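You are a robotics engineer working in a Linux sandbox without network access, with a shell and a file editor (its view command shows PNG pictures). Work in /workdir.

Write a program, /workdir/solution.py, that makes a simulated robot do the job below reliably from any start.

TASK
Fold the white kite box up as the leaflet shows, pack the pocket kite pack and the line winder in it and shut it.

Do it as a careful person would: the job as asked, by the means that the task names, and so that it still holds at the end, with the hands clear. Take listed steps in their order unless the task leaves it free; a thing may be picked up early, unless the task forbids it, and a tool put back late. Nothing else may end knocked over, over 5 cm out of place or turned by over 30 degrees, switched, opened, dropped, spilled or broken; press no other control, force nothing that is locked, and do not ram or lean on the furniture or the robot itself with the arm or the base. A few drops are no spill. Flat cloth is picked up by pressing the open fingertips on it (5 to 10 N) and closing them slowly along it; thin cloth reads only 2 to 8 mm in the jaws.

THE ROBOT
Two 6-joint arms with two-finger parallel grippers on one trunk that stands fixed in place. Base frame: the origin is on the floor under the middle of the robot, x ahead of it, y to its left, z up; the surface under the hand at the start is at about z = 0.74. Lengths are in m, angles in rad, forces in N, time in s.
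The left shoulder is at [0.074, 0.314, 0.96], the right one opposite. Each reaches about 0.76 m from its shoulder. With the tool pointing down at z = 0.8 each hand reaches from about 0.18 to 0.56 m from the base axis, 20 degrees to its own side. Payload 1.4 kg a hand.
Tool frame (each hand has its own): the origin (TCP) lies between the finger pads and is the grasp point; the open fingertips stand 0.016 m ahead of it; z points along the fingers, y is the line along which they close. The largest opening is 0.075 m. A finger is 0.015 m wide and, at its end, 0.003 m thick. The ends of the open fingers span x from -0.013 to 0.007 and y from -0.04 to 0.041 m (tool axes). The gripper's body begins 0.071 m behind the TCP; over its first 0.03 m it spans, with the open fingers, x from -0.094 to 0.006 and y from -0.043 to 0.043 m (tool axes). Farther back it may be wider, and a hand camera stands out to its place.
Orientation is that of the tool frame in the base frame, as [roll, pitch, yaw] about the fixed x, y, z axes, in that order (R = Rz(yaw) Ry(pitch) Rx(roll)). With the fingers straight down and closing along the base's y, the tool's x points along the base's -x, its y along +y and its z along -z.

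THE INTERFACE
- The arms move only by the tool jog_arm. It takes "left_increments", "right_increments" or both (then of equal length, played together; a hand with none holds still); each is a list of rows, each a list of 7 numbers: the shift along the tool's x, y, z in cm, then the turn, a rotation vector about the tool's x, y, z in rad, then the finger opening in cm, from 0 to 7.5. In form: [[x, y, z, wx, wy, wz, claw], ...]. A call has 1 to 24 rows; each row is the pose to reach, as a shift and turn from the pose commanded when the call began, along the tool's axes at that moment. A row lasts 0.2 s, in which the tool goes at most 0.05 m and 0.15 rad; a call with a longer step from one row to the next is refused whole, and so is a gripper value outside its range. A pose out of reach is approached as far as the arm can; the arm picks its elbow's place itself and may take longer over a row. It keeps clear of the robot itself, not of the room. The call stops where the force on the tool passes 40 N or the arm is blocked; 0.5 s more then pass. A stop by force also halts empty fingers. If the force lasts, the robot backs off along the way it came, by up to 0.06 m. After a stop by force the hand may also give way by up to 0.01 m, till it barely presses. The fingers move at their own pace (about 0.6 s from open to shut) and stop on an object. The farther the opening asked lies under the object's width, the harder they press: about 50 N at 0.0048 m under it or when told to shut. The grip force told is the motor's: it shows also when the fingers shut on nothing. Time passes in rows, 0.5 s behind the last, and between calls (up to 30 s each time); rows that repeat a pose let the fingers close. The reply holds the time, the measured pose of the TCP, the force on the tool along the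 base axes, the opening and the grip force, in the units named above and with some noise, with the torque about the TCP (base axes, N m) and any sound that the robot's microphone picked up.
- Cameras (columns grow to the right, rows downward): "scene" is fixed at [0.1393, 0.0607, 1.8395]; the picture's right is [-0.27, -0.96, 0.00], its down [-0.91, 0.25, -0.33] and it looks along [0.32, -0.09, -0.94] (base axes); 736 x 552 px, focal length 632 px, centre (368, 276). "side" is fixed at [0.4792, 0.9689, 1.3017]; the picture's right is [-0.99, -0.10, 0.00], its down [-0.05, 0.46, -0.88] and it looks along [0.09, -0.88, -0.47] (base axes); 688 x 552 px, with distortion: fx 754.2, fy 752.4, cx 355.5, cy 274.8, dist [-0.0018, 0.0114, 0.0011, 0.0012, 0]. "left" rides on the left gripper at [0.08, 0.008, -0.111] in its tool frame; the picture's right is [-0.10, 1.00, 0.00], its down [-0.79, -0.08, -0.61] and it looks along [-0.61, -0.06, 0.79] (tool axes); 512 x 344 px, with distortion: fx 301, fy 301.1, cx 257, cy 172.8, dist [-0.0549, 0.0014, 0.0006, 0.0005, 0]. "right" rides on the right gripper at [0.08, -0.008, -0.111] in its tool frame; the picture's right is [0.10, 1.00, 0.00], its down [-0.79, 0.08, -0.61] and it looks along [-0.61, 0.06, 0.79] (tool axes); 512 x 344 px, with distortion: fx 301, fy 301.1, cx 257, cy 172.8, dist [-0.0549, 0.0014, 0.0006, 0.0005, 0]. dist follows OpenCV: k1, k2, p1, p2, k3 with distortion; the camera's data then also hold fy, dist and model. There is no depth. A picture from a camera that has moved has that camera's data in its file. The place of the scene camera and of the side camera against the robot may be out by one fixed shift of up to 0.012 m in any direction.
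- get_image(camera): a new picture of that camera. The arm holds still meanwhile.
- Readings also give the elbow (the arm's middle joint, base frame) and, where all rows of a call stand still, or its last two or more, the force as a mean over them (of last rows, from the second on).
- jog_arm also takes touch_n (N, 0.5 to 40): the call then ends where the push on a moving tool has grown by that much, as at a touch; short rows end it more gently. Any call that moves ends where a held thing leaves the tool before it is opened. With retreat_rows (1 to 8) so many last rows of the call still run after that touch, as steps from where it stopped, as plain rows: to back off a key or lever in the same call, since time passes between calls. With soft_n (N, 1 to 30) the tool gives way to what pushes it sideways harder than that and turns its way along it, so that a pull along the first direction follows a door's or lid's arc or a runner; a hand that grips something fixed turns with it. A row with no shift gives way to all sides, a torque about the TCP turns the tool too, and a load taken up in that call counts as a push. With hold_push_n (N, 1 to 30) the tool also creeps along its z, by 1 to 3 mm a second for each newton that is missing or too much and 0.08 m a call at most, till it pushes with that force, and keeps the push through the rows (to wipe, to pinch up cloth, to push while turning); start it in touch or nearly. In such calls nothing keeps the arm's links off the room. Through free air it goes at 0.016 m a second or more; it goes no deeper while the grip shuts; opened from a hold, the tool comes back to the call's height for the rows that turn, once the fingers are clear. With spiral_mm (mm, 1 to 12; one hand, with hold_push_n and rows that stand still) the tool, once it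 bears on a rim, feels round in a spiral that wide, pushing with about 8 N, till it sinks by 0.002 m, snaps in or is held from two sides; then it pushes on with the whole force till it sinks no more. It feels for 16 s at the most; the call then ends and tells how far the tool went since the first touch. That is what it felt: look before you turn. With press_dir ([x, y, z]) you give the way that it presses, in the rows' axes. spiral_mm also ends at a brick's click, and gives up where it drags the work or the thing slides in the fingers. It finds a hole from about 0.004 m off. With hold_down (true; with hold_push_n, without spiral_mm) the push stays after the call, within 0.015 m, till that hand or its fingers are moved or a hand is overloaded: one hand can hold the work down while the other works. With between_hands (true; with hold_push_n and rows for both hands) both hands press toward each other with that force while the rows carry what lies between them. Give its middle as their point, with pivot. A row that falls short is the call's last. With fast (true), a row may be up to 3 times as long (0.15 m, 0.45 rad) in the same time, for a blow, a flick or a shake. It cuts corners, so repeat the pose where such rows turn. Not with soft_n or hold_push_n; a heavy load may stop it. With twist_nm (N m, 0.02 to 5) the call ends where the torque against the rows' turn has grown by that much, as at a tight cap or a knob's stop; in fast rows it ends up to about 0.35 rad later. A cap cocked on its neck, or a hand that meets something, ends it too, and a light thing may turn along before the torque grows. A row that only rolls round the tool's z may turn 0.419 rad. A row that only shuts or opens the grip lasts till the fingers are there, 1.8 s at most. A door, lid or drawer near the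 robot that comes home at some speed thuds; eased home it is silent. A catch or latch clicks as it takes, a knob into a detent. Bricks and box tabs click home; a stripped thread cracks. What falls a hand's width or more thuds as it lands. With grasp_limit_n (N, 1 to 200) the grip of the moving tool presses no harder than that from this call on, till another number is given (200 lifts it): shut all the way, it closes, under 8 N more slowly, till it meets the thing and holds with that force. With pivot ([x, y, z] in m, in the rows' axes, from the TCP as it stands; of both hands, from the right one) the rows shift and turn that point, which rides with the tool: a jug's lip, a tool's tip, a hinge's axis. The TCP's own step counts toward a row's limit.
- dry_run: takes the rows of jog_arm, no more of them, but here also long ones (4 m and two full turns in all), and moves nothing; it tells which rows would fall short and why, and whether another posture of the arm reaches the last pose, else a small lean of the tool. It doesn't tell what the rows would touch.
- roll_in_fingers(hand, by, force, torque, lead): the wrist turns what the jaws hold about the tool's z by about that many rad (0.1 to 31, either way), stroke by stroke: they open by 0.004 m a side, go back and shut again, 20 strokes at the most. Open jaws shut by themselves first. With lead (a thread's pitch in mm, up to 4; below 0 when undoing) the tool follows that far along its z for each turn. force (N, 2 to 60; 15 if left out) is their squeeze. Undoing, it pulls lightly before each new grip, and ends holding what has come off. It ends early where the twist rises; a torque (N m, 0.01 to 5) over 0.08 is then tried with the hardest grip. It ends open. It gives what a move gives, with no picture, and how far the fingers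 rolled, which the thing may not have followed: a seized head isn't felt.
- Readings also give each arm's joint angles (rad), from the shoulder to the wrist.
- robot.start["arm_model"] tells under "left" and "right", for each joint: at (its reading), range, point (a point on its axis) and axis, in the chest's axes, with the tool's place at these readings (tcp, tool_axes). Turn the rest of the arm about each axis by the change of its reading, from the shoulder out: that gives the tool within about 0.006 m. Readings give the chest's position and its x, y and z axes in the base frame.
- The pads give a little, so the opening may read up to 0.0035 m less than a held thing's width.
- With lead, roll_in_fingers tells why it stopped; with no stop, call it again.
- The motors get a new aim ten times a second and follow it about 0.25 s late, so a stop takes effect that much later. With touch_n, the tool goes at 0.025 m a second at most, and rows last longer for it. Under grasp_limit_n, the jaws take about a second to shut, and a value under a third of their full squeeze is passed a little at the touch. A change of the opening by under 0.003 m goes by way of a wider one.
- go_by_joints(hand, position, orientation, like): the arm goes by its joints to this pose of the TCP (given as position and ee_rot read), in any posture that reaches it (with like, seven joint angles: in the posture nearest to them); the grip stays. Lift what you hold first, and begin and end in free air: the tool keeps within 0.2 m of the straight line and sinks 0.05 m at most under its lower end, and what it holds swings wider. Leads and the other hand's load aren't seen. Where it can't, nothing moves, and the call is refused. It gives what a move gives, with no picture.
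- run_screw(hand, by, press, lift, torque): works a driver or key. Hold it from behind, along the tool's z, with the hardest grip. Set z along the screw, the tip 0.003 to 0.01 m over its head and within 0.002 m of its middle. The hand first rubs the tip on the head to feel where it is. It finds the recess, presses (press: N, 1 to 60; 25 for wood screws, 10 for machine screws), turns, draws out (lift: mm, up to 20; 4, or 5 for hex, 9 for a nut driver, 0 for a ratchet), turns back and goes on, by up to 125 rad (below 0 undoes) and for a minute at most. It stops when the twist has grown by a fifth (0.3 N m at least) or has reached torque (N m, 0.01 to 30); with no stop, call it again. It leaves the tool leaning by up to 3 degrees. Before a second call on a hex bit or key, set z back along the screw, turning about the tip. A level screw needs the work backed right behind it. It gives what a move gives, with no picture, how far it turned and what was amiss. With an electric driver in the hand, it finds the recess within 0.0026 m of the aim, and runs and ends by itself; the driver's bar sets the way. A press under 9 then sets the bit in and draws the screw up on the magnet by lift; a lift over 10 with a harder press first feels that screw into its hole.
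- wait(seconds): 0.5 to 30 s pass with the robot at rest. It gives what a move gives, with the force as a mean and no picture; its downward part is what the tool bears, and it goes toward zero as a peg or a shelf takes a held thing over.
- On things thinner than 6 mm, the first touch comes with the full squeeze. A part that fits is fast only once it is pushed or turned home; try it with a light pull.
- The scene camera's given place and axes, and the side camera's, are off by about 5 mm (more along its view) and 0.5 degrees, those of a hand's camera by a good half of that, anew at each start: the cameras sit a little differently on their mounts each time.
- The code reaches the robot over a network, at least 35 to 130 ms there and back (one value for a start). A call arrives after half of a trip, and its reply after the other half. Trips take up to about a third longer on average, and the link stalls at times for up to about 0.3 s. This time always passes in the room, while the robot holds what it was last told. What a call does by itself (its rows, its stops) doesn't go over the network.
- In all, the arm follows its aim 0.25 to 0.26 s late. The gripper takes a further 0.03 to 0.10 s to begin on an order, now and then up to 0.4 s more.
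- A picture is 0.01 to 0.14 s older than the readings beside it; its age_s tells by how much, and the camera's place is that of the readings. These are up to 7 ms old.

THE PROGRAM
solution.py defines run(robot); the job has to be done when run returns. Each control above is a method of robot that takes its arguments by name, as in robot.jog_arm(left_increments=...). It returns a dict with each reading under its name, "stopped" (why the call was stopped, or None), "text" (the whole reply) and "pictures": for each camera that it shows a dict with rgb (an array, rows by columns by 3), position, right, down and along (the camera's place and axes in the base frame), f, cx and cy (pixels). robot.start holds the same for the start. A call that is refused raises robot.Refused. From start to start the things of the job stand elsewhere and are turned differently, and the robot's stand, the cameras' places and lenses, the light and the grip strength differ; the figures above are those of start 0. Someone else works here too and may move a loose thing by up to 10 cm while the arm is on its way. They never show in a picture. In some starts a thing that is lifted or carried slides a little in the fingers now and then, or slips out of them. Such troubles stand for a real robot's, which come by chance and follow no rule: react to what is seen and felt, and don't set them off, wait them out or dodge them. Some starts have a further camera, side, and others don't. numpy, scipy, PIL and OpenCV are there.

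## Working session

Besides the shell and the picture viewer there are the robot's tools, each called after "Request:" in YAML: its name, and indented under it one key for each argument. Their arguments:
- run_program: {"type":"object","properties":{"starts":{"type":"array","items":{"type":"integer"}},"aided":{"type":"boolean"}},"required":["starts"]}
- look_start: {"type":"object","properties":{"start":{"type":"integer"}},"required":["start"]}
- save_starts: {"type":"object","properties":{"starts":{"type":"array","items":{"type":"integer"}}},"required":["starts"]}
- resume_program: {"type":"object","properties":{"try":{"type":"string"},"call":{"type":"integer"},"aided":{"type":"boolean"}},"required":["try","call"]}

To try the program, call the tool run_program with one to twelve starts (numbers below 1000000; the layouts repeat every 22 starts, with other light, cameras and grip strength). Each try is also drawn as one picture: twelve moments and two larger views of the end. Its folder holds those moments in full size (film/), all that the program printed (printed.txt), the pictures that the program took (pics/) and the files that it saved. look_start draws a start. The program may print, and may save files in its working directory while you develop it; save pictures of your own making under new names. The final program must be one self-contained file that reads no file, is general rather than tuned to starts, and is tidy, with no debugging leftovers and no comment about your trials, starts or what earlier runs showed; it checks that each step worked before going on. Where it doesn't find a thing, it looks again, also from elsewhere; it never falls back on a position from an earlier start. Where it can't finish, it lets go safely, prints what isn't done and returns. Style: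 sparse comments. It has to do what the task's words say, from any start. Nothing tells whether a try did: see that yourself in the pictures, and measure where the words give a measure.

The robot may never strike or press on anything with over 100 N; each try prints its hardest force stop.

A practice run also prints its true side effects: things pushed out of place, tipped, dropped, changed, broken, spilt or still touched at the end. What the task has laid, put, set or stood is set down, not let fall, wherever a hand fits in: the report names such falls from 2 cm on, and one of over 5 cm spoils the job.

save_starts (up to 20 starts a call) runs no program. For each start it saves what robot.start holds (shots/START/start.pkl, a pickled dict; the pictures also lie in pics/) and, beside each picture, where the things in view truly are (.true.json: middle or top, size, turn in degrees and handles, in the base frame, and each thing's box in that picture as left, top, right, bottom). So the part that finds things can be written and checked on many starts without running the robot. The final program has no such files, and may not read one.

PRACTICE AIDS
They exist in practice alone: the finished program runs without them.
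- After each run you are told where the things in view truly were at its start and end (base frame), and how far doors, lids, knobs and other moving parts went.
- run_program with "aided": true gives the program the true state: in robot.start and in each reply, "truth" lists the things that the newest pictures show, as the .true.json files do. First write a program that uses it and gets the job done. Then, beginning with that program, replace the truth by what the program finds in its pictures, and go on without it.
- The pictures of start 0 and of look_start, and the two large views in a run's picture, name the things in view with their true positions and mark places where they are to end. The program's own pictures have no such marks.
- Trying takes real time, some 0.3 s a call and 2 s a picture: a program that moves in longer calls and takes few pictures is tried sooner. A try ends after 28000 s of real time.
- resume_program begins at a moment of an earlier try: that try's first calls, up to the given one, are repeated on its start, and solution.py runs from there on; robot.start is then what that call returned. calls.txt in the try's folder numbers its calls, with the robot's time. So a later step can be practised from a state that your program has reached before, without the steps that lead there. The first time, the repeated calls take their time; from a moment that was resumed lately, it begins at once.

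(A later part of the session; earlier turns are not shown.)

```bash
cd /workdir && cat dev/d_robot.py dev/e_room.py
```

```text
STIFFNESS = vec(78, 78, 78, 12, 11, 11)
DEADBAND = np.radians([0.24, 0.7, 0.42, 0.4, 0.42, 0.41])
LASH = np.radians([0.13, 0.07, 0.06, 0.03, 0.05, 0.03])
SAG = np.radians([0, 0.05, 0.08, 0.6, 1.0, 0])
FLEX = np.radians([0.05, 0.055, 0.03, 0.3, 0.34, 0.33])
TIP = pose(None, (0, 0, 15))
TRUNK = about(vec(60, 0, 919), EY, -0.95)


class Trouble(Exception):
    pass


class Step:
    """Pose of the point between the fingertips, opening, and the force that the hand is to exert there."""

    def __init__(self, T, opening=None, force=(0, 0, 0), torque=(0, 0, 0)):
        self.T, self.opening, self.wrench = T, opening, np.r_[force, torque].astype(float)

    def toward(self, other, s):
        wrench = self.wrench + s * (other.wrench - self.wrench)
        return Step(blend(self.T, other.T, s), other.opening, wrench[:3], wrench[3:])


class Arm:
    """One soft arm: turns wanted poses and forces into commands, and readings into true poses."""

    def __init__(self, start, hand):
        self.hand, self.side = hand, SIDE[hand]
        self.kin = Kinematics(start, hand)
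        self.offsets, self.lead = np.zeros(6), np.zeros(6)
        self.trunk, self.shift = TRUNK, np.zeros(3)
        self.read(start)
        self.adopt()

    def read(self, reply):
        R = Rotation.from_euler("xyz", reply[self.hand + "_ee_rot"]).as_matrix()
        self.reading = pose(R, 1000 * np.array(reply[self.hand + "_position"]))
        self.joints = self.kin.solve(self.reading)[0]
        self.width = 1000 * reply[self.hand + "_width"]
        self.posture = list(reply[self.hand + "_joint angles"])

    def adopt(self):
        """After a stop the commanded pose is known only roughly."""
        self.command, self.wanted, self.lost = self.reading, self.joints, True
        self.aim = Step(self.pose, self.width)

    def jacobian(self, q):
        links = self.kin.links(q)
        tip = (links[-1] @ self.kin.home @ TIP)[:3, 3]
        axes = np.array([T[:3, :3] @ a for T, a in zip(links, self.kin.axes)])
        points = np.array([apply(T, p) for T, p in zip(links, self.kin.points)])
        return np.hstack([np.cross(axes, tip - points) / 1000, axes]).T

    def sag(self, q):
        kin, links = self.kin, self.kin.links(q)
        masses = ((1, 1.47, (kin.points[1] + kin.points[2]) / 2), (2, 0.98, (kin.points[2] + kin.points[3]) / 2),
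                  (3, 0.47, kin.wrist - vec(20, 0, 20)), (4, 0.4, kin.wrist), (5, 0.7, apply(kin.home, (-40, 0, -90))))
        torque = np.zeros(6)
        for j in range(1, 5):
            moment = sum(m * (apply(links[i], c) - apply(links[j], kin.points[j])) for i, m, c in masses if i >= j)
            axis = links[j][:3, :3] @ kin.axes[j]
            torque[j] = 0.00981 * (axis[1] * moment[0] - axis[0] * moment[1])
        return SAG * torque

    @property
    def load(self):
        """Joint torques beyond friction."""
        lag = self.kin.solve(self.command)[0] - self.joints
        return STIFFNESS * (lag - np.clip(lag, -DEADBAND, DEADBAND))

    @property
    def force(self):
        return np.linalg.lstsq(self.jacobian(self.joints)[:3].T, self.load, rcond=None)[0]

    @property
    def pose(self):
        return self.tool_at(self.bent(self.joints)) @ TIP

    def bent(self, q):
        return q + self.sag(q) - FLEX * self.load - LASH * self.lead / DEADBAND

    def tool_at(self, q):
        return pose(None, self.shift) @ self.trunk @ self.kin.tool(q + self.offsets)

    def joints_for(self, T):
        q = self.kin.solve(inverse(self.trunk) @ pose(None, -self.shift) @ T @ inverse(TIP))[0]
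        return q - self.offsets - self.sag(q)

    def margin(self, T):
        true = self.kin.solve(T @ inverse(TIP))[1]
        return true if true < -0.05 else self.kin.solve(self.kin.tool(self.joints_for(T)))[1]

    def command_for(self, step):
        """Call in the order of the path: the command leads each joint by its friction."""
        q = self.joints_for(step.T)
        self.lead = np.clip(self.lead + 3 * (q - self.wanted), -DEADBAND, DEADBAND)
        self.wanted = q
        return self.kin.tool(q + self.lead * (1 + LASH / DEADBAND) + (self.jacobian(q).T @ step.wrench) * (1 / STIFFNESS + FLEX))


class Rig:
    """Moves the hands along true poses."""

    def __init__(self, robot):
        self.robot = robot
        self.arms = {hand: Arm(robot.start, hand) for hand in HANDS}
        self.clicks = 0

    def note(self, reply):
        for arm in self.arms.values():
            arm.read(reply)
        self.reply = reply
        self.clicks += reply["text"].count("click")
        return reply

    def recover(self, moving):
        """A stop takes back the commands of both hands; one that was holding something down presses again."""
        stopped = self.reply["stopped"]
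        holding = {arm: [arm.aim] for arm in self.arms.values() if stopped and arm not in moving and arm.aim.wrench.any()}
        for arm in self.arms.values():
            if stopped or arm in moving:
                arm.adopt()
        if holding:
            self.move(holding, 28)

    def pin_command(self, arm):
        """A tiny move to an absolute pose, in free air, makes the commanded pose known again."""
        step = Step(pose(None, 2 * EZ) @ arm.pose, arm.aim.opening)
        command = arm.command_for(step)
        angles = Rotation.from_matrix(command[:3, :3]).as_euler("xyz")
        try:
            self.note(self.robot.go_by_joints(hand=arm.hand, position=(command[:3, 3] / 1000).tolist(),
                                              orientation=angles.tolist(), like=arm.posture))
        except self.robot.Refused:
            return
        arm.command, arm.aim = command, step
        arm.lost = False
        if self.reply["stopped"]:
            self.recover([arm])

    def move(self, paths, speed=100.0, rest=0, **options):
        """paths: {arm: [Step, ...]}, played together. speed is in mm/s."""
        rows = {arm: [] for arm in paths}
        now = {arm: arm.aim for arm in paths}
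        for i in range(max(len(path) for path in paths.values())):
            goal, count = {}, 1
            for arm, path in paths.items():
                a, b = now[arm], path[min(i, len(path) - 1)]
                goal[arm] = b = Step(b.T, a.opening if b.opening is None else b.opening, b.wrench[:3], b.wrench[3:])
                D = inverse(a.T) @ b.T
                travel = np.linalg.norm(D[:3, 3]) + 2 * np.linalg.norm((b.wrench - a.wrench)[:3])
                count = max(count, travel / (0.2 * speed),
                            np.linalg.norm(log_rot(D[:3, :3])) / min(0.12, 0.04 + speed / 1000))
            count = int(np.ceil(count - 1e-3))
            for arm in paths:
                rows[arm] += [now[arm].toward(goal[arm], k / count) for k in range(1, count + 1)]
            now = goal
        for arm in paths:
            rows[arm] += rows[arm][-1:] * rest
            worst = min(arm.margin(step.T) for step in rows[arm])
            if worst < 0:
                print("out of reach", arm.hand, round(worst, 2))
        return self.play(rows, **options)

    def play(self, rows, **options):
        first, total = 0, len(next(iter(rows.values())))
        while first < total:
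            call, ends = dict(options), {}
            for arm, path in rows.items():
                back, call[arm.hand + "_increments"], last = inverse(arm.command), [], np.eye(4)
                for step in path[first:first + 24]:
                    ends[arm] = (arm.command_for(step), step)
                    D = back @ ends[arm][0]
                    jump = inverse(last) @ D
                    share = min(1, 48 / (np.linalg.norm(jump[:3, 3]) + 1e-6), 0.145 / (np.linalg.norm(log_rot(jump[:3, :3])) + 1e-6))
                    last = blend(last, D, share)
                    row = [*(last[:3, 3] / 10), *log_rot(last[:3, :3]), np.clip(step.opening, 0, 75) / 10]
                    call[arm.hand + "_increments"].append([float(x) for x in row])
                ends[arm] = (arm.command @ last, step)
            reply = self.note(self.robot.jog_arm(**call))
            for arm in rows:
                arm.command, arm.aim = ends[arm]
            if reply["stopped"] or "out of reach" in reply["text"]:
                self.recover(rows)
                row = re.search(r"stopped in row (\d+).*left the tool", reply["text"])
                if not row:
                    return False
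                first += max(int(row.group(1)) - 1, 1) - 24
            first += 24
        return True


PLATFORM = vec(160, 945)
BACK_OF_ROOM = 675.0
BALL = np.array([unit(v) for v in product((-1, 0, 1), repeat=3) if any(v)])


def arm_balls(arm, T, opening):
    """Balls (x, y, z, radius) that cover the hand and the forearm."""
    finger = ((0, 2, -5, 5), (-4, 3, -18, 9), (-9, 4, -34, 13), (-24, 4, -46, 13), (-10, 9, -62, 18), (-38, 9, -68, 18))
    balls = [(x, s * (opening / 2 + y), z, r) for x, y, z, r in finger for s in (1, -1)]
    balls += [(x, y, -105, 23) for x in (-74, -44, -14) for y in (-25, 25)]
    balls += [(-44, 0, -145, 36), (-44, 0, -185, 40), (88, 0, -132, 32), (35, 0, -140, 16)]
    balls = np.array(balls, float)
    balls[:, :3] = apply(T, balls[:, :3])
    links = arm.kin.links(arm.kin.solve(T @ inverse(TIP))[0])
    elbow, pitch = (apply(links[j], arm.kin.points[j]) for j in (2, 3))
    motor = [np.r_[apply(links[3], arm.kin.wrist - offset), 34] for offset in (vec(50, 0, 0), vec(35, 0, 35))]
    return np.vstack([balls] + motor + [np.r_[pitch + s * (elbow - pitch), 42] for s in np.linspace(0, 1, 5)])


def room_clearance(balls):
    x, z, r = balls[:, 0], balls[:, 2], balls[:, 3]
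    platform = np.hypot(np.maximum(x - PLATFORM[0], 0), np.maximum(z - PLATFORM[1], 0))
    leaflet = np.hypot(np.maximum(BACK_OF_ROOM - x, 0), np.maximum(z - TABLE - 280, 0))
    return (np.minimum(np.minimum(platform + 15, leaflet), z - TABLE) - r).min()


def ball_gap(a, b):
    return (np.linalg.norm(a[:, None, :3] - b[:, :3], axis=2) - a[:, 3:] - b[:, 3]).min()


def raised(T, height):
    return pose(T[:3, :3], T[:3, 3] + height * EZ)


def backed(T, distance):
    return T @ pose(None, (0, 0, -distance))


def leaning(azimuth, elevation, flip=1):
    """Hand whose wrist lies toward this azimuth from its fingertips; with flip 1 the camera is on top."""
    out = vec(cosd(azimuth), sind(azimuth), 0)
    return frame(-out * cosd(elevation) - EZ * sind(elevation), flip * (EZ * cosd(elevation) - out * sind(elevation)))


class Pilot(Rig):
    """Takes a hand through free air, round the box, the things and the other arm."""

    def __init__(self, robot):
        super().__init__(robot)
        self.box = None
        self.things = {}

    def other(self, arm):
        return self.arms["right" if arm.side > 0 else "left"]

    def clearance(self, arm, poses, opening):
        mate = self.other(arm)
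        fixed = arm_balls(mate, mate.aim.T, mate.width)
        balls = np.vstack([arm_balls(arm, T, opening) for T in poses])
        gaps = [room_clearance(balls), ball_gap(balls, fixed) - 20]
        if self.box is not None:
            gaps.append((self.box.distance(balls[:, :3]) - balls[:, 3]).min())
        for T in self.things.values():
            gaps.append(ball_gap(balls, np.array([np.r_[apply(T, (x, 0, -17)), 30] for x in (-45, -15, 15, 45)])))
        return min(gaps)

    def joint_line(self, arm, A, B):
        a, b = (arm.kin.solve(T @ inverse(TIP))[0] for T in (A, B))
        count = int(max(np.abs(b - a).max() / 0.11, np.linalg.norm(B[:3, 3] - A[:3, 3]) / 35)) + 1
        return [arm.kin.tool(a + (b - a) * k / count) @ TIP for k in range(1, count + 1)]

    def rest_pose(self, arm):
        """Beside the box, which the hand's camera sees from there."""
        return pose(frame((0, -0.7 * arm.side, -1), (-0.2, arm.side, 0)), (385, 225 * arm.side, TABLE + 215))

    def route(self, arm, goal, opening):
        start, best = arm.aim.T, None
        rest = self.rest_pose(arm)
        need = min(18, self.clearance(arm, [start], opening) - 2, self.clearance(arm, [goal], opening) - 2)
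        options = [[]] + [[raised(start, a), raised(goal, b)] for a, b in ((40, 40), (90, 0), (0, 90), (90, 90), (150, 150))]
        options += [[backed(start, a), backed(goal, b)] for a, b in ((60, 0), (0, 60), (60, 60))]
        options += [[out, rest, into] for out in (start, raised(start, 70), backed(start, 70))
                    for into in (goal, raised(goal, 70), backed(goal, 70))]
        for vias in options:
            if min([arm.margin(T) for T in vias], default=1) < 0.03:
                continue
            ends = [start] + vias + [goal]
            path = [T for A, B in zip(ends, ends[1:]) if not np.allclose(A, B) for T in self.joint_line(arm, A, B)]
            gap = self.clearance(arm, path or [goal], opening)
            if gap >= need:
                return path
            if best is None or gap > best[0]:
                best = (gap, path)
        if best[0] < min(need, 0) - 8:
            raise Trouble(f"no free way for the {arm.hand} hand")
        return best[1]

    def travel(self, arm, goal, opening=None, speed=200.0):
        if arm.margin(goal) < 0:
            raise Trouble(f"a pose is out of the {arm.hand} hand's reach")
        grip = {} if opening is None else {"grasp_limit_n": 60}
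        for _ in range(3):
            if arm.lost:
                self.pin_command(arm)
            path = self.route(arm, goal, max(opening or 0, arm.width)) or [goal]
            if not self.move({arm: [Step(T, opening) for T in path]}, speed, **grip):
                self.move({arm: [Step(raised(arm.aim.T, 15))]})
                continue
            if grip and abs(arm.width - opening) > 3:
                self.move({arm: [Step(goal, opening)]}, rest=6)
            miss = inverse(goal) @ arm.pose
            self.probe(f"miss {np.linalg.norm(miss[:3, 3]):.1f} {np.linalg.norm(log_rot(miss[:3, :3])):.3f} {arm.hand}")
            if np.linalg.norm(miss[:3, 3]) < 12 and np.linalg.norm(log_rot(miss[:3, :3])) < 0.08:
                return
            arm.adopt()
        raise Trouble(f"the {arm.hand} hand is held up on its way")

    def park(self, *arms):
        for arm in arms or self.arms.values():
            if not np.allclose(arm.aim.T, self.rest_pose(arm)):
                self.travel(arm, self.rest_pose(arm))
```

```bash
cd /workdir && cat dev/f_sight.py dev/x_dev.py
```

```text
class Camera:
    """Where a camera is said to be (on its tool or in the room), and how far it truly is from there."""

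    def __init__(self, data, arm):
        self.arm, self.error = arm, np.zeros(6)
        self.given = View(data).T if arm is None else inverse(arm.reading) @ View(data).T
        self.spread = np.repeat((0.5, 8) if arm is None else (0.3, 3.5), 3)

    @property
    def mount(self):
        return shifted(self.given, self.error)


class Watcher(Pilot):
    """Calibrates arms and cameras on the flat blank and keeps track of the box and the things."""

    def __init__(self, robot):
        super().__init__(robot)
        self.cameras = {name: Camera(data, self.arms.get(name)) for name, data in robot.start["pictures"].items()
                        if name in ("scene", *HANDS)}
        self.sightings, self.places, self.views = [], [], []
        self.seen, self.latched = {}, set()

    def shoot(self, name):
        camera, view = self.cameras[name], View(self.robot.get_image(camera=name)["pictures"][name])
        if camera.arm is None:
            view.joints, view.T = None, camera.mount
        else:
            view.joints = camera.arm.bent(camera.arm.kin.solve(view.T @ inverse(camera.given))[0])
            view.T = camera.arm.tool_at(view.joints) @ camera.mount
        for arm in self.arms.values():
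            for hull in gripper_hulls(arm.width):
                view.hide(apply(arm.pose @ inverse(TIP), hull), 6)
            if arm is not camera.arm:
                for *middle, radius in arm_balls(arm, arm.pose, arm.width)[18:]:
                    view.hide(middle + 1.1 * radius * BALL)
        return view

    def clear_view(self, *arms):
        for arm in arms or self.arms.values():
            self.travel(arm, pose(frame(-EZ, -EX), (230, 560 * arm.side, TABLE + 230)), 0)

    def facing(self, arm, target, azimuth, elevation, roll, distance, above=12.0):
        """Hand pose from which the hand's camera sees the target over the fingers."""
        R = leaning(azimuth, elevation) @ turn(EZ, roll)
        return pose(R @ turn(EX, -above), target - distance * R[:, 2]) @ inverse(self.cameras[arm.hand].mount) @ TIP

    def spread_poses(self, arm, count):
        """Poses that show the blank and differ widely in their joint angles, in a handy order."""
        target = apply(self.box.T, (0, 50, 0))
        poses = [self.facing(arm, target, *c) for c in product(range(0, 360, 30), (48, 65, 85), range(0, 360, 40), (250, 330))]
        poses = [T for T in poses if arm.margin(T) > 0.2 and room_clearance(arm_balls(arm, T, 0)) > 55]
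        joints = np.array([arm.joints_for(T) for T in poses])
        scaled = (joints - joints.mean(0)) / joints.std(0)
        chosen = [np.linalg.norm(scaled, axis=1).argmax()]
        while len(chosen) < count:
            chosen.append(np.linalg.norm(scaled[:, None] - scaled[chosen], axis=2).min(1).argmax())
        now = arm.joints
        while chosen:
            nearest = min(chosen, key=lambda i: np.abs(joints[i] - now).max())
            chosen.remove(nearest)
            now = joints[nearest]
            yield poses[nearest]

    def sight(self, name):
        """Notes where a camera is as seen from the flat blank."""
        view = self.shoot(name)
        certainty = aim_camera(view, self.box)
        if certainty is not None:
            noise = np.diag(np.repeat((0.01, 0.1) if view.joints is None else (0.07, 0.35), 3) ** 2)
            weight = np.linalg.cholesky(np.linalg.inv(np.linalg.inv(certainty) + noise)).T
            self.sightings.append((name, view.joints, len(self.places) - 1, inverse(self.box.T) @ view.T, weight))
        return certainty is not None

    def calibrate(self, count):
        """Looks at the blank from many poses, then solves for the joints' and the cameras' errors."""
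        for _ in range(3):
            kept = len(self.sightings)
            self.places.append(self.box.T)
            self.sight("scene")
            for arm in self.arms.values():
                home = arm.aim.T
                for T in self.spread_poses(arm, count):
                    self.travel(arm, T, 0)
                    self.sight(arm.hand)
                self.travel(arm, home)
            self.find_box()
            if np.linalg.norm(self.box.T[:3, 3] - self.places[-1][:3, 3]) < 4:
                return self.solve()
            del self.sightings[kept:]
        raise Trouble("the flat box does not lie still")

    def solve(self):
        arms, cameras = list(self.arms.values()), list(self.cameras.values())
        spread = np.concatenate([(0.15, 0.15, 2.5, 6, 6, 1.5), np.full(12, 2.5)] + [c.spread for c in cameras]
                                + [(3, 30, 30)] * len(self.places))
        middle = pose(None, (0, 0, 919))

        def take(x):
            trunk, *parts = x[:18 + 6 * len(cameras)].reshape(-1, 6)
            for arm, part in zip(arms, parts):
                arm.offsets, arm.trunk = np.radians(part), shifted(middle, trunk) @ inverse(middle) @ TRUNK
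            for camera, part in zip(cameras, parts[2:]):
                camera.error = part.copy()
            return [shifted(T, np.r_[0, 0, d, 0]) for T, d in zip(self.places, x[18 + 6 * len(cameras):].reshape(-1, 3))]

        def misses(x):
            places, out = take(x), [x / spread]
            for name, q, place, seen, weight in self.sightings:
                camera = self.cameras[name]
                E = inverse(places[place] @ seen) @ (camera.mount if q is None else camera.arm.tool_at(q) @ camera.mount)
                out.append(weight @ np.r_[np.degrees(log_rot(E[:3, :3])), E[:3, 3]])
            return np.concatenate(out)

        self.result = least_squares(misses, np.zeros(len(spread)), loss="soft_l1", f_scale=2, x_scale=spread, ftol=1e-4)
        self.box.T = take(self.result.x)[-1]
        for arm in arms:
            arm.aim = Step(arm.pose, arm.aim.opening)

    def look(self, ranges={}, busy=()):
        """Brings the box up to date; hands that are not busy draw back to look at it."""
        free = [arm for arm in self.arms.values() if arm not in busy]
        self.park(*free)
        self.views = [self.shoot("scene")] + [self.shoot(arm.hand) for arm in free]
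        self.follow(self.views, ranges)

    def follow(self, views, ranges):
        """Starts from what the last stroke should have done; failing that, from what was before, and farther afield."""
        homes, before, best = [view.T for view in views], Box(self.box.T, self.seen), (None, -1)
        for guess, span in product((self.box, before), ((24, 8), (120, 45), (220, 45))):
            for view, home in zip(views, homes):
                view.T = home
            best = max(best, track(views, guess, ranges, self.latched, *span), key=lambda found: found[1])
            if best[1] > 0.6:
                break
        if best[1] < 0.3:
            raise Trouble("the box is not seen where it should be")
        self.box, self.share = best
        self.seen = self.box.angles

    def find_box(self):
        for _ in range(3):
            view = self.shoot("scene")
            box = find_blank(view)
            if box:
                self.box = fit([view], box, {"turn": 5, "shift": 20}, (0.01, 0.1), (8, 5, 3))[0]
                return
            self.clear_view()
        raise Trouble("the flat box is not found")

    def find(self, name):
        """Looks for a thing on the table: from above with the arms out of the way, then with the hands' cameras."""
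        def views():
            yield self.shoot("scene")
            self.clear_view()
            yield self.shoot("scene")
            for arm, y in product(self.arms.values(), (200, 450)):
                self.travel(arm, pose(frame(-EZ, -EX), (330, y * arm.side, TABLE + 240)))
                yield self.shoot(arm.hand)

        for view in views():
            score, T = find_thing(view, name, vec(500, 0, TABLE + SIZES[name][2]), (240, 720), 4, range(0, 360, 8))
            if score > 0.5:
                self.things[name] = self.pin(view, name, T)[1]
                return view
        raise Trouble(f"the {name} is not found")

    def pin(self, view, name, T, size=12, on_card=False):
        """Refines the pose of a thing that is about at T."""
        yaws = heading(T[:3, 0]) + np.arange(-12, 12.1, 1.5)
        return find_thing(view, name, T[:3, 3], (size, size), 1.5, yaws, on_card)

import pickle, os, sys, time, copy, traceback, builtins
np.set_printoptions(precision=1,suppress=True,linewidth=160)
LOGF=open('log.txt','w')
def print(*a,**k):
    builtins.print(*a,**k,file=LOGF); LOGF.flush()
NCALL=[0]; OPT={'probe':(),'override':True,'stop':None}
LONG={'front wall':'front','back wall':'back','lid':'lid','tuck flap':'tuck'}
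for _s,_n in ((1,'right'),(-1,'left')):
    for _k,_v in {'front ear':'front ear','back ear':'back ear','lid wing':'wing','outer wall':'outer','wall top':'top','inner wall':'inner'}.items(): LONG[f'{_n} {_k}']=(_v,_s)
TRUE={'T':None,'angles':{},'things':{},'fresh':set(),'tilt':0}; RAW=[]
def absorb(tr):
    for x in tr or []:
        n=x['name']
        if n=='white kite box': TRUE['T']=pose(turn(EZ,x['yaw']),(x['centre'][0]*1000,x['centre'][1]*1000,740)); TRUE['tilt']=x['tilt']; TRUE['fresh'].add('T')
        elif n[15:] in LONG: TRUE['angles'][LONG[n[15:]]]=x['now']; TRUE['fresh'].add(LONG[n[15:]])
        elif n in SIZES: TRUE['things'][n]=(1000*np.array(x['centre']),x['yaw'],x.get('tilt'))
class Counting:
    def __init__(s,r): s.r=r; s.start=r.start; s.Refused=r.Refused; absorb(r.start.get('truth'))
    def __getattr__(s,n):
        def f(**k):
            NCALL[0]+=1; r=getattr(s.r,n)(**k)
            if n=='get_image': absorb(r.get('truth')); RAW[:]=[r['pictures'][k['camera']]]
            else: TRUE['fresh']=set()
            return r
        return f
_note=Rig.note
def note(self,reply):
    ex=[l[:110] for l in reply['text'].split('\n') if l and not l.startswith(('left_','right_','time','chest','stops so','left joints','right joints'))]
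    F=[f"{h[0]}{np.linalg.norm(reply[h+'_force']):.0f}" for h in HANDS if np.linalg.norm(reply[h+'_force'])>29]
    fr=sys._getframe(1)
    while fr.f_code.co_name in ('play','move','new','run','squeeze','bear'): fr=fr.f_back
    if ex or F: print('  NOTE',NCALL[0],f'{fr.f_code.co_name}:{fr.f_lineno}',*F,*ex)
    if NCALL[0]>OPT.get('cap',1e9): raise KeyboardInterrupt
    if 0: print('  NOTE',NCALL[0],sys._getframe(3).f_code.co_name,*ex)
    return _note(self,reply)
Rig.note=note
def short(n): return n if isinstance(n,str) else ''.join(w[0] for w in n[0].split())+'+-'[n[1]<0]
LAST={}; MISS=[]
def fmt(est=None):
    A=TRUE['angles']; T=TRUE['T']
    if T is None: return f"{est.T[:2,3].round().astype(int).tolist()} {heading(est.T[:3,0]):.0f} "+' '.join(f'{short(k)}={v:.0f}' for k,v in est.angles.items() if abs(v-LAST.get(k,0))>1.4 and not LAST.update({k:v})) if est else ''
    ch=[k for k in NAMES if k in TRUE['fresh'] and (abs(A[k]-LAST.get(k,0))>1.4 or est and abs(est.angle(k)-A[k])>2.5)]; LAST.update({k:A[k] for k in ch})
    s=f"{T[:2,3].round().astype(int).tolist()} {heading(T[:3,0]):.0f}"+(f" tilt {TRUE['tilt']}" if TRUE['tilt']>1 else '')
    if est: s+=f" e{(est.T-T)[:2,3].round().astype(int).tolist()}{wrap(heading(est.T[:3,0])-heading(T[:3,0])):+.0f}"
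    return s+' '+' '.join(f'{short(k)}={A[k]:.0f}'+(f'({est.angle(k)-A[k]:+.0f})' if est and abs(est.angle(k)-A[k])>1.5 else '') for k in ch)
def show(arm,B,tag=''):
    t=lambda T: (inverse(B)@T)[:3,3]
    print(tag,arm.hand[0],'tip',t(arm.pose),'aim',t(arm.aim.T),'F',B[:3,:3].T@arm.force,'w',round(arm.width,1))
def probe(self,tag):
    if isinstance(tag,Exception): print('TROUBLE',NCALL[0],repr(tag),[f'{f.name}:{f.lineno}' for f in traceback.extract_tb(tag.__traceback__)[1:]]); snap(self,('scene','side')); return
    if tag.startswith('miss'):
        MISS.append(tuple(map(float,tag.split()[1:3])))
        if MISS[-1][0]>5 or MISS[-1][1]>0.035: print('   ',NCALL[0],tag,sys._getframe(2).f_code.co_name)
        return
    if tag.startswith('gap'): print('   ',NCALL[0],tag,'z',round(min(a.pose[2,3] for a in self.arms.values() if a.width>5)-740) if max(a.width for a in self.arms.values())>5 else ''); return
    if not tag.startswith(tuple(OPT['probe'])):
        if tag.startswith(('slid','goal','tuck')): print('   ',tag)
        return
    snap(self,('scene','side'))
    print(NCALL[0],' ',tag,fmt())
    for a in self.arms.values():
        if a.aim.T[2,3]<900: show(a,self.box.T,'     ')
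Pilot.probe=probe
_shoot=Watcher.shoot
def shoot(self,name):
    v=_shoot(self,name); d=dict(RAW[0]); d['rgb']=cv2.imencode('.jpg',np.asarray(d['rgb'],np.uint8),[1,96,cv2.IMWRITE_JPEG_SAMPLING_FACTOR,cv2.IMWRITE_JPEG_SAMPLING_FACTOR_444])[1]; v.raw=(d,v.T,cv2.imencode('.png',v.free.astype('u1'))[1]); return v
Watcher.shoot=shoot
_follow=Watcher.follow; LOOKS=open('looks.pkl','wb')
def follow(self,views,ranges):
    prior=self.box; t=time.process_time()
    try: _follow(self,views,ranges)
    except Trouble as e:
        raise
        self.share=0
    if TRUE['T'] is not None:
        pickle.dump((NCALL[0],[v.raw for v in views],(prior.T,prior.angles),ranges,copy.deepcopy(TRUE)),LOOKS); LOOKS.flush()
    print(NCALL[0],sys._getframe(2).f_code.co_name if sys._getframe(2).f_code.co_name!='expect' else sys._getframe(3).f_code.co_name,fmt(self.box),f'F{self.box.angle("front"):.0f} B{self.box.angle("back"):.0f} q{self.share:.2f}')
    if TRUE['T'] is not None:
        bad=[k for k in TRUE['fresh'] if k!='T' and abs(self.box.angle(k)-TRUE['angles'][k])>7]
        if 'T' in TRUE['fresh'] and (np.linalg.norm((self.box.T-TRUE['T'])[:2,3])>28 or abs(wrap(heading(self.box.T[:3,0])-heading(TRUE['T'][:3,0])))>7): bad.append('T')
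        if bad: print('  TRACKFAIL',*map(short,bad))
Watcher.follow=follow
def after(cls,name,f):
    old=getattr(cls,name)
    def new(self,*a,**k):
        r=old(self,*a,**k); f(self,r,*a); return r
    setattr(cls,name,new)
after(Watcher,'find_box',lambda s,r:print(NCALL[0],'blank',fmt(s.box)))
after(Watcher,'solve',lambda s,r:print(NCALL[0],'cal',len(s.sightings),round(s.result.cost),fmt(s.box),s.result.x[:6]))
def snap(s,cams):
    for c in cams:
        if c=='any': c='side' if 'side' in s.robot.start['pictures'] else 'scene'
        if c in s.robot.start['pictures']: s.robot.get_image(camera=c)
def film(s,r,paths,*a):
    fr=sys._getframe(2)
    while fr.f_code.co_name in ('play','run'): fr=fr.f_back
    if fr.f_code.co_name in OPT.get('film',()):
        n=NCALL[0]; snap(s,[next(iter(paths)).hand if c=='hand' else c for c in OPT.get('cams',('side',))]); B=inverse(s.box.T)
        print(n,f' {fr.f_code.co_name[:8]}:{fr.f_lineno}',fmt() if OPT.get('cams',1) else '',*[f"| {a.hand[0]} w{a.width:.1f} {apply(B,a.pose[:3,3]).round()} e{B[:3,:3]@(a.pose-a.aim.T)[:3,3]} F{(B[:3,:3]@a.force).round()}" for a in paths])
after(Rig,'move',film)
def tt(n): return (TRUE['things'][n][0].round().astype(int).tolist(),*TRUE['things'][n][1:]) if n in TRUE['things'] else ''
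after(Watcher,'find',lambda s,r,n:print(NCALL[0],'find',n[-4:],s.things[n][:2,3].round().astype(int).tolist(),round(heading(s.things[n][:3,0])),tt(n)))
after(Packer,'take',lambda s,r,a,n:print(NCALL[0],'take',r,round(a.width,1),tt(n)))
after(Job,'pack',lambda s,r,n,*a:print('    in box',*[(apply(inverse(TRUE['T']),p).round().astype(int).tolist(),round(wrap(y-heading(TRUE['T'][:3,0]))),t) for p,y,t in TRUE['things'].values()]))
def save(job,k):
    robot,job.robot=job.robot,None; reply,job.reply=job.reply,None; job.result=None
    def plain(o): return {n:(plain(v) if isinstance(v,(Arm,Camera,Box,Step,Kinematics)) else v) for n,v in o.__dict__.items() if n!='arm'}
    pickle.dump(dict(k=k,call=NCALL[0],start={n:v for n,v in robot.start.items() if n!='truth'} if not os.path.exists('start.pkl') else None,arms={h:{n:getattr(a,n) for n in ('offsets','trunk','lead','shift','command','wanted','reading','joints','width','lost')} for h,a in job.arms.items()},
        aims={h:(a.aim.T,a.aim.opening,a.aim.wrench) for h,a in job.arms.items()},cams={n:c.error for n,c in job.cameras.items()},box=(job.box.T,job.box.angles),things=job.things,
        extra={n:v for n,v in job.__dict__.items() if n in('sightings','places','clicks','seen','broken','latched','pushed')},true=TRUE),open(f'state{k}.pkl','wb'))
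    open('start.pkl','w'); job.robot,job.reply=robot,reply
def restore(robot):
    import glob
    here=1000*np.r_[robot.start['left_position'],robot.start['right_position']]; best=None
    for f in glob.glob('/workdir/runs/*/state*.pkl'):
        if int(f.split('/')[-2].split('_')[0])<63: continue
        d=pickle.load(open(f,'rb')); gap=np.abs(here-np.r_[d['arms']['left']['reading'][:3,3],d['arms']['right']['reading'][:3,3]]).sum()
        if best is None or gap<best[0]: best=(gap,f,d)
    gap,f,d=best; run=f.split('/')[-2]; print('restored',run,d['k'],round(gap,2)); OPT['k']=d['k']
    st=next(s for s in (pickle.load(open(f,'rb'))['start'] for f in sorted(glob.glob(f'/workdir/runs/{run}/state*.pkl'))) if s)
    robot=Counting(robot); robot.start=st; job=Job(robot); NCALL[0]=d['call']; TRUE.update(d['true'])
    for h,a in job.arms.items(): a.__dict__.update(d['arms'][h]); T,o,w=d['aims'][h]; a.aim=Step(T,o,w[:3],w[3:])
    for n,c in job.cameras.items(): c.error=d['cams'][n]
    job.box=Box(*d['box']); job.things=d['things']; job.__dict__.update(d['extra']); job.reply=None; return job
def go(job,last=99):
    first=OPT.get('k',0)
    try:
        if first>1: job.look()
        for k,(what,step) in enumerate(job.steps()):
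            if first<=k<=last:
                t=job.carry_out(step,OPT.get('tries',2))
                if t: raise t
                save(job,k+1); print(f'== state{k+1} at call {NCALL[0]}: {what} (cpu {time.process_time():.0f})')
        job.robot.wait(seconds=30); snap(job,('scene','left')); print('END',fmt(),TRUE['angles']['lid'],TRUE['angles']['tuck'],TRUE['angles']['front'])
        print('DONE',np.percentile(MISS,(50,90,100),axis=0).T*((1,),(100,)))
    except (Exception,KeyboardInterrupt) as e:
        print('FAILED',NCALL[0],repr(e),[f'{f.name}:{f.lineno}' for f in traceback.extract_tb(e.__traceback__)[1:]])
        snap(job,('scene','side'))
        print('   ',fmt())
```

```bash
cd /workdir && for s in 26 36 37; do echo "=== $s"; sed -n '/== state10/,$p' runs/074_start$s/log.txt | grep -v "goal\|held thing" | cut -c1-170; done
```

```text
=== 26
== state10 at call 464: pack the line winder (cpu 41)
485 fold_flaps [406, -1] -91 e[1, 1]+0 w+=92 F84 B85 q0.67
506 fold_flaps [405, 0] -91 e[1, 0]+0 w-=90(+14) F84 B85 q0.64
  TRACKFAIL w-
531 fold_flaps [406, 0] -90 e[0, -1]-0 tuck=66(-2) w-=90(+13) F84 B80 q0.64
  TRACKFAIL w-
== state11 at call 531: fold the lid's flaps (cpu 44)
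551 close [405, -1] -91 e[1, 0]+0 tuck=66(-3) w-=90(+5) F84 B89 q0.60
    tuck 90
    tuck 112
    tuck 126
    tuck 127
    tuck 122
    tuck 122
568   pressed [406, -1] -90 lid=91 tuck=88 fe-=91
      l tip [-89.  -23.4  65.1] aim [-90.5 -22.   65. ] F [  0.6   1.  -15.6] w 0.0
      r tip [ -2.3 -49.9  62.8] aim [ -0.  -55.6  61.9] F [ 0.3 -0.6 -8. ] w 64.2
579 close [406, -1] -90 e[0, -1]-1 front=84(+5) back=91 lid=86 tuck=92(-5) fe-=90 w-=90(+5) F89 B91 q0.68
588   pressed [406, -1] -90 lid=91 tuck=88
      l tip [-90.  -23.4  64.7] aim [-90.5 -22.   65. ] F [  0.2   0.4 -15.3] w 0.0
      r tip [  2.4 -58.8  61.8] aim [ -0.  -57.6  58.2] F [ -0.5   0.4 -10.2] w 64.0
599 close [406, -2] -90 e[0, -1]-0 front=84(+5) lid=87(-2) tuck=91(-5) w-=90(+5) F89 B91 q0.66
608   pressed [406, -2] -90 lid=91 tuck=88
      l tip [-90.  -23.3  64.8] aim [-90.5 -22.   65. ] F [  0.8   1.2 -16.1] w 0.0
      r tip [  2.9 -59.2  62. ] aim [ -0.  -57.4  58.6] F [ -1.    0.9 -10.7] w 64.0
619 close [406, -3] -90 e[0, 0]-0 front=84(+5) lid=87 tuck=92(-5) w-=90(+6) F89 B91 q0.68
628   pressed [406, -3] -90 lid=91 tuck=88
      l tip [-89.9 -23.9  64.5] aim [-90.5 -22.   65. ] F [  0.2   0.3 -15.4] w 0.0
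      r tip [  2.6 -59.   61.8] aim [ -0.  -57.4  58.5] F [-0.2  0.1 -9.9] w 64.0
639 close [406, -3] -90 e[1, -1]-0 front=84(+5) lid=87 tuck=92(-5) w-=90(+6) F89 B91 q0.67
648   pressed [406, -3] -90 lid=91 tuck=88
      l tip [-90.  -23.6  64.5] aim [-90.5 -22.   65. ] F [  1.    1.5 -16.2] w 0.0
      r tip [  2.6 -59.9  62. ] aim [ -0.  -57.5  58.2] F [ -1.1   1.  -11. ] w 64.2
659 close [407, -4] -90 e[0, -1]-0 front=84(+5) lid=87 tuck=92(-5) w-=90(+6) F89 B91 q0.67
TROUBLE 659 Trouble('the lid does not stay shut') ['close:1837', 'attempts:1679']
668 carry_out [407, -4] -90 e[0, -1]-0 front=84(+5) tuck=92(-6) w-=90(+6) F89 B91 q0.66
677   pressed [407, -4] -90 lid=91 tuck=88
      l tip [-90.  -23.4  64.8] aim [-90.5 -22.   65. ] F [  0.9   1.3 -16.1] w 0.0
      r tip [  3.5 -58.4  62.2] aim [ -0.  -57.2  58.9] F [ -1.3   1.2 -11. ] w 64.0
688 close [407, -5] -90 e[0, 0]-0 front=84(+5) lid=87 tuck=92(-6) w-=90(+6) F89 B91 q0.67
697   pressed [407, -5] -90 lid=91 tuck=88
      l tip [-90.2 -23.5  64.4] aim [-90.5 -22.   65. ] F [  0.4   0.6 -15.4] w 0.0
      r tip [  2.4 -58.8  62. ] aim [ -0.  -57.4  58.6] F [ -1.1   1.  -10.8] w 64.0
708 close [407, -5] -90 e[0, -1]-0 front=84(+5) lid=87(-2) tuck=91(-5) w-=90(+6) F89 B91 q0.68
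== state12 at call 708: shut the lid (cpu 56)
END [407, -5] -90  87.4 91.2 83.6
DONE [[1.7 3.2 4.7]
 [0.6 1.  1.6]]
=== 36
== state10 at call 459: pack the line winder (cpu 43)
480 fold_flaps [408, -2] -89 e[0, 1]-0 w+=92(-9) F84 B86 q0.55
  TRACKFAIL w+
501 fold_flaps [407, -1] -89 e[0, 0]+0 w+=92(-10) w-=91 F84 B86 q0.53
  TRACKFAIL w+
526 fold_flaps [408, -2] -88 e[0, 1]-0 tuck=66 w+=92(-10) F84 B82 q0.54
  TRACKFAIL w+
== state11 at call 526: fold the lid's flaps (cpu 57)
546 close [408, -3] -89 e[-1, 1]+0 tuck=66(-4) w+=92(-10) w-=91(-3) F92 B89 q0.51
  TRACKFAIL w+
    tuck 94
    tuck 105
    tuck 129
    tuck 130
    tuck 123
    tuck 120
570   pressed [425, 0] -85 front=91 lid=86 tuck=49
      l tip [-90.5 -21.1  64.7] aim [-90.5 -22.   65. ] F [ -0.4   0.3 -10.4] w 0.0
      r tip [ -0.3 -47.5  70.2] aim [  0.  -55.3  62.5] F [ -0.1  -0.3 -10.8] w 63.7
583 close [425, 0] -85 e[-1, 0]-0 lid=54(+4) tuck=57(-5) w+=92(-12) w-=91(-7) F93 B89 q0.65
  TRACKFAIL w+ w-
    tuck 96
    tuck 107
    tuck 127
    tuck 141
    tuck 124
    tuck 124
600   pressed [429, -1] -84 lid=86 tuck=50
      l tip [-90.  -22.1  65. ] aim [-90.5 -22.   65. ] F [  1.6   1.6 -16.1] w 0.0
      r tip [  0.2 -51.8  70.1] aim [  0.  -55.6  62. ] F [ -0.6   0.3 -11.5] w 64.0
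611 close [429, -1] -84 e[-1, 0]+0 back=91(-2) lid=54(+5) tuck=57(-6) w+=92(-15) w-=91(-8) F92 B89 q0.67
  TRACKFAIL w+ w-
    tuck 96
    tuck 105
    tuck 144
    tuck 132
    tuck 120
    tuck 121
628   pressed [433, -1] -82 lid=86 tuck=51
      l tip [-89.2 -21.4  65.3] aim [-90.5 -22.   65. ] F [  0.8   1.  -15.7] w 0.0
      r tip [  0.2 -50.7  70.1] aim [  0.  -55.3  62.5] F [ -0.3   0.  -11. ] w 64.0
639 close [434, -2] -82 e[-1, 1]+0 lid=54(+4) tuck=57(-6) w+=92(-15) w-=91(-14) F92 B89 q0.64
  TRACKFAIL w+ w-
    tuck 91
    tuck 102
    tuck 112
    tuck 132
    tuck 122
    tuck 118
656   pressed [449, 3] -74 back=86 lid=92 tuck=26 be-=90
      l tip [-90.7 -19.5  64.7] aim [-90.5 -22.   65. ] F [  1.7   1.1 -15.8] w 0.0
      r tip [  0.1 -48.4  70.9] aim [  0.  -55.6  62. ] F [ -0.4   0.2 -11.4] w 63.5
667 close [449, 3] -74 e[0, 0]+0 lid=58 tuck=30(+9) w+=91(-14) w-=91(-14) F92 B86 q0.61
  TRACKFAIL w+ w- tuck
TROUBLE 667 Trouble("a pose is out of the left hand's reach") ['close:1838', 'hold_rim:1605', 'hold:1164', 'travel:873']
676 carry_out [449, 3] -74 e[0, 0]+0 w+=91(-15) w-=91(-14) F92 B86 q0.63
  TRACKFAIL w+ w-
TROUBLE 676 Trouble("a pose is out of the left hand's reach") ['close:1838', 'hold_rim:1605', 'hold:1164', 'travel:873']
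FAILED 680 Trouble("a pose is out of the left hand's reach") ['carry_out:1864', 'close:1838', 'hold_rim:1605', 'hold:1164', 'travel:873']
    [449, 3] -74 
=== 37
== state10 at call 427: pack the line winder (cpu 38)
448 fold_flaps [400, 3] -90 e[-2, -3]-1 tuck=-2 w+=94 F84 B85 q0.62
469 fold_flaps [399, 6] -90 e[-2, -3]-0 w-=92(+15) F84 B85 q0.60
  TRACKFAIL w-
494 fold_flaps [400, 5] -89 e[-3, -3]-1 tuck=62 w-=92(+12) F84 B83 q0.58
  TRACKFAIL w-
== state11 at call 494: fold the lid's flaps (cpu 46)
514 close [399, 4] -90 e[-2, -4]+0 tuck=62(-4) w-=92(+10) F91 B89 q0.60
  TRACKFAIL w-
    tuck 92
    tuck 102
    tuck 114
    tuck 123
    tuck 140
    tuck 125
531   pressed [401, 4] -89 lid=96 tuck=82 fe-=91
      l tip [-89.5 -22.6  65. ] aim [-90.5 -22.   65. ] F [  0.8   1.2 -15.7] w 0.0
      r tip [ -0.4 -50.5  63.1] aim [  0.  -55.6  62.1] F [ 0.8 -1.  -7.8] w 64.4
542 close [400, 3] -89 e[-2, -3]-0 front=84(+9) back=86 lid=89 tuck=88(+2) fe-=89 w-=92(+11) F93 B87 q0.60
  TRACKFAIL w- front
551   pressed [401, 3] -89 lid=96 tuck=82
      l tip [-89.8 -23.6  64.4] aim [-90.5 -22.   65. ] F [  0.4   0.7 -15.4] w 0.0
      r tip [  2.9 -55.1  65. ] aim [  0.  -53.   66.6] F [ 0.4 -0.5 -7.8] w 64.4
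562 close [400, 2] -89 e[-2, -3]-0 front=84(+9) lid=89 tuck=88(+2) w-=92(+11) F93 B87 q0.61
  TRACKFAIL w- front
571   pressed [401, 2] -89 lid=96 tuck=82
      l tip [-90.8 -23.7  64.4] aim [-90.5 -22.   65. ] F [  0.8   1.1 -16. ] w 0.0
      r tip [  3.3 -54.2  64.8] aim [  0.  -53.1  66.4] F [ 0.5 -0.9 -7.6] w 64.4
582 close [401, 2] -89 e[-3, -4]-0 front=84(+9) lid=89 tuck=88(+2) w-=92(+11) F93 B87 q0.60
  TRACKFAIL w- front
591   pressed [401, 1] -89 lid=96 tuck=82
      l tip [-90.9 -23.2  64. ] aim [-90.5 -22.   65. ] F [  0.5   0.5 -15.2] w 0.0
      r tip [  3.7 -54.8  65.1] aim [  0.  -52.9  66.8] F [-0.1 -0.4 -8.1] w 64.4
602 close [401, 0] -89 e[-2, -3]-0 front=84(+9) lid=89 tuck=88(+2) w-=92(+12) F93 B87 q0.60
  TRACKFAIL w- front
611   pressed [401, 0] -89 lid=96 tuck=82
      l tip [-89.5 -23.8  64.9] aim [-90.5 -22.   65. ] F [  0.7   1.  -15.9] w 0.0
      r tip [  3.4 -55.5  65.1] aim [  0.  -52.9  66.8] F [-0.4  0.2 -8.5] w 64.4
622 close [401, 0] -89 e[-2, -3]-0 front=84(+9) lid=89 tuck=88(+2) w-=92(+12) F93 B87 q0.59
  TRACKFAIL w- front
TROUBLE 622 Trouble('the lid does not stay shut') ['close:1837', 'attempts:1679']
631 carry_out [401, 0] -89 e[-2, -4]-0 front=84(+9) tuck=88(+3) w-=92(+12) F93 B87 q0.58
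  TRACKFAIL w- front
640   pressed [401, 0] -89 lid=96 tuck=83
      l tip [-90.2 -23.5  64.6] aim [-90.5 -22.   65. ] F [  0.9   1.3 -15.9] w 0.0
      r tip [  2.4 -55.1  64.9] aim [  0.  -53.2  66.2] F [ 0.3 -0.5 -7.9] w 64.4
651 close [401, -1] -89 e[-2, -3]-0 front=84(+9) lid=90 tuck=87(+2) w-=92(+12) F93 B87 q0.60
  TRACKFAIL w- front
660   pressed [401, -1] -89 lid=96 tuck=83
      l tip [-90.6 -23.6  64.2] aim [-90.5 -22.   65. ] F [  0.9   1.3 -15.9] w 0.0
      r tip [  3.3 -54.9  65.2] aim [  0.  -52.5  67.4] F [ 0.3 -0.5 -7.7] w 64.4
671 close [401, -2] -89 e[-3, -3]-0 front=84(+9) lid=89 tuck=88 w-=92(+13) F93 B87 q0.59
  TRACKFAIL w- front
680   pressed [401, -2] -89 lid=96 tuck=83
      l tip [-91.4 -23.8  63.8] aim [-90.5 -22.   65. ] F [  0.9   1.  -15.7] w 0.0
      r tip [  2.9 -55.   65.2] aim [  0.  -52.7  67.1] F [ 0.1 -0.3 -8. ] w 64.4
691 close [401, -3] -89 e[-2, -3]+0 front=84(+9) lid=90 tuck=88(+2) w-=92(+13) F93 B87 q0.62
  TRACKFAIL w- front
700   pressed [401, -3] -89 lid=96 tuck=83
      l tip [-90.4 -22.6  64.5] aim [-90.5 -22.   65. ] F [ -0.1  -0.2 -14.7] w 0.0
      r tip [  3.1 -55.8  65.4] aim [  0.  -52.5  67.4] F [ 0.1 -0.3 -7.9] w 64.4
711 close [401, -3] -88 e[-2, -3]-1 front=84(+9) lid=89 tuck=88(+2) w-=92(+13) F93 B87 q0.60
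  TRACKFAIL w- front
720   pressed [401, -3] -88 lid=96 tuck=83
      l tip [-91.2 -23.7  63.2] aim [-90.5 -22.   65. ] F [  0.2   0.1 -14.6] w 0.0
      r tip [  3.2 -55.1  65.2] aim [  0.  -52.6  67.2] F [ 0.3 -0.5 -7.8] w 64.4
731 close [401, -4] -88 e[-2, -3]-1 front=84(+9) lid=89 tuck=88(+2) w-=92(+14) F93 B87 q0.58
  TRACKFAIL w- front
TROUBLE 731 Trouble('the lid does not stay shut') ['close:1837', 'attempts:1679']
FAILED 735 Trouble('the lid does not stay shut') ['carry_out:1864', 'close:1837', 'attempts:1679']
    [401, -4] -88 
```

```bash
cd /workdir && for s in 23 28 29 31 32 33 35; do echo "=== $s"; sed -n '/== state11/,$p' runs/074_start$s/log.txt | grep -v "goal\|held thing\|tip\|DONE" | tr '\n' ' ' | sed 's/  */ /g' | cut -c1-700; echo; done
```

```text
=== 23
== state11 at call 527: fold the lid's flaps (cpu 48) 547 close [407, 5] -90 e[-4, 2]+0 w+=91(-5) w-=91(+4) F91 B89 q0.49 tuck 90 tuck 109 tuck 115 tuck 123 tuck 116 tuck 120 574 pressed [415, 6] -88 lid=92 tuck=87 587 close [415, 6] -88 e[-4, 2]+0 front=83(+7) back=90 lid=92(-6) tuck=87(+9) w+=91(-4) w-=91(+4) F90 B90 q0.60 TRACKFAIL tuck == state12 at call 587: shut the lid (cpu 57) END [415, 6] -88 92.4 86.8 83.4 [0.6 1. 1.8]] 

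=== 28
== state11 at call 489: fold the lid's flaps (cpu 42) 509 close [396, 0] -89 e[-4, 2]-0 F85 B89 q0.59 tuck 95 tuck 113 tuck 119 tuck 120 tuck 120 tuck 120 526 pressed [397, 0] -89 front=84 lid=92 tuck=87 537 close [396, -1] -89 e[-3, 2]+0 front=84(+7) back=90 lid=92(-4) F91 B90 q0.60 TRACKFAIL front == state12 at call 537: shut the lid (cpu 51) END [396, -1] -89 92.2 87.0 83.8 [0.6 1. 1.5]] 

=== 29
== state11 at call 570: fold the lid's flaps (cpu 58) 590 close [408, -4] -89 e[-8, 1]+0 tuck=66(-3) w+=90(-4) F87 B89 q0.54 tuck 96 tuck 121 tuck 120 tuck 120 tuck 120 tuck 122 607 pressed [408, -4] -89 front=85 lid=93 tuck=87 618 close [408, -5] -89 e[-8, 0]+1 front=85(+5) back=90 lid=92(-3) w+=90(-4) F90 B90 q0.59 == state12 at call 618: shut the lid (cpu 66) END [408, -5] -89 92.5 86.8 85.3 [0.6 1.1 1.6]] 

=== 31
== state11 at call 506: fold the lid's flaps (cpu 40) 526 close [405, -2] -90 e[-4, 5]+1 F84 B92 q0.62 tuck 99 tuck 112 tuck 127 tuck 119 tuck 118 tuck 119 545 pressed [414, -1] -86 front=84 lid=92 tuck=87 558 close [414, -1] -86 e[2, 6]+0 back=90(+5) lid=92(-8) tuck=87(+6) F86 B95 q0.63 TRACKFAIL lid == state12 at call 558: shut the lid (cpu 44) END [414, -1] -86 92.2 87.0 83.6 [0.6 0.9 1.5]] 

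=== 32
== state11 at call 508: fold the lid's flaps (cpu 46) 528 close [393, -6] -88 e[4, 4]-0 tuck=63(-3) w+=93(+10) F85 B89 q0.56 TRACKFAIL w+ tuck 90 tuck 115 tuck 120 tuck 124 tuck 125 tuck 117 550 pressed [400, -5] -88 front=84 lid=92 tuck=87 563 close [400, -5] -88 e[5, 3]+0 front=84(+6) back=90 lid=92(-5) w+=93(+10) F90 B92 q0.63 TRACKFAIL w+ == state12 at call 563: shut the lid (cpu 52) END [400, -5] -88 91.8 87.5 83.6 [0.6 1. 2. ]] 

=== 33
== state11 at call 539: fold the lid's flaps (cpu 44) 559 close [387, -1] -89 e[-1, 0]+0 tuck=65(-4) F85 B89 q0.51 tuck 93 tuck 112 tuck 125 tuck 129 tuck 123 tuck 124 579 pressed [389, -1] -88 lid=94 tuck=86 592 close [389, -1] -88 e[0, 0]+0 front=84(+8) back=89 lid=93(-6) F92 B88 q0.64 TRACKFAIL front == state12 at call 592: shut the lid (cpu 49) END [389, -1] -88 93.4 85.7 83.5 [0.6 1.1 2.5]] 

=== 35
== state11 at call 502: fold the lid's flaps (cpu 43) 522 close [410, -1] -89 e[-4, 0]-0 tuck=65(-4) F87 B89 q0.57 tuck 99 tuck 114 tuck 115 tuck 125 tuck 121 tuck 125 545 pressed [420, 0] -88 lid=92 tuck=87 558 close [421, -1] -88 e[-4, 0]-0 front=84(+6) back=90 lid=92(-7) F89 B92 q0.62 == state12 at call 558: shut the lid (cpu 50) END [421, -1] -88 91.9 87.4 83.5 [0.5 1. 1.6]] 
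```

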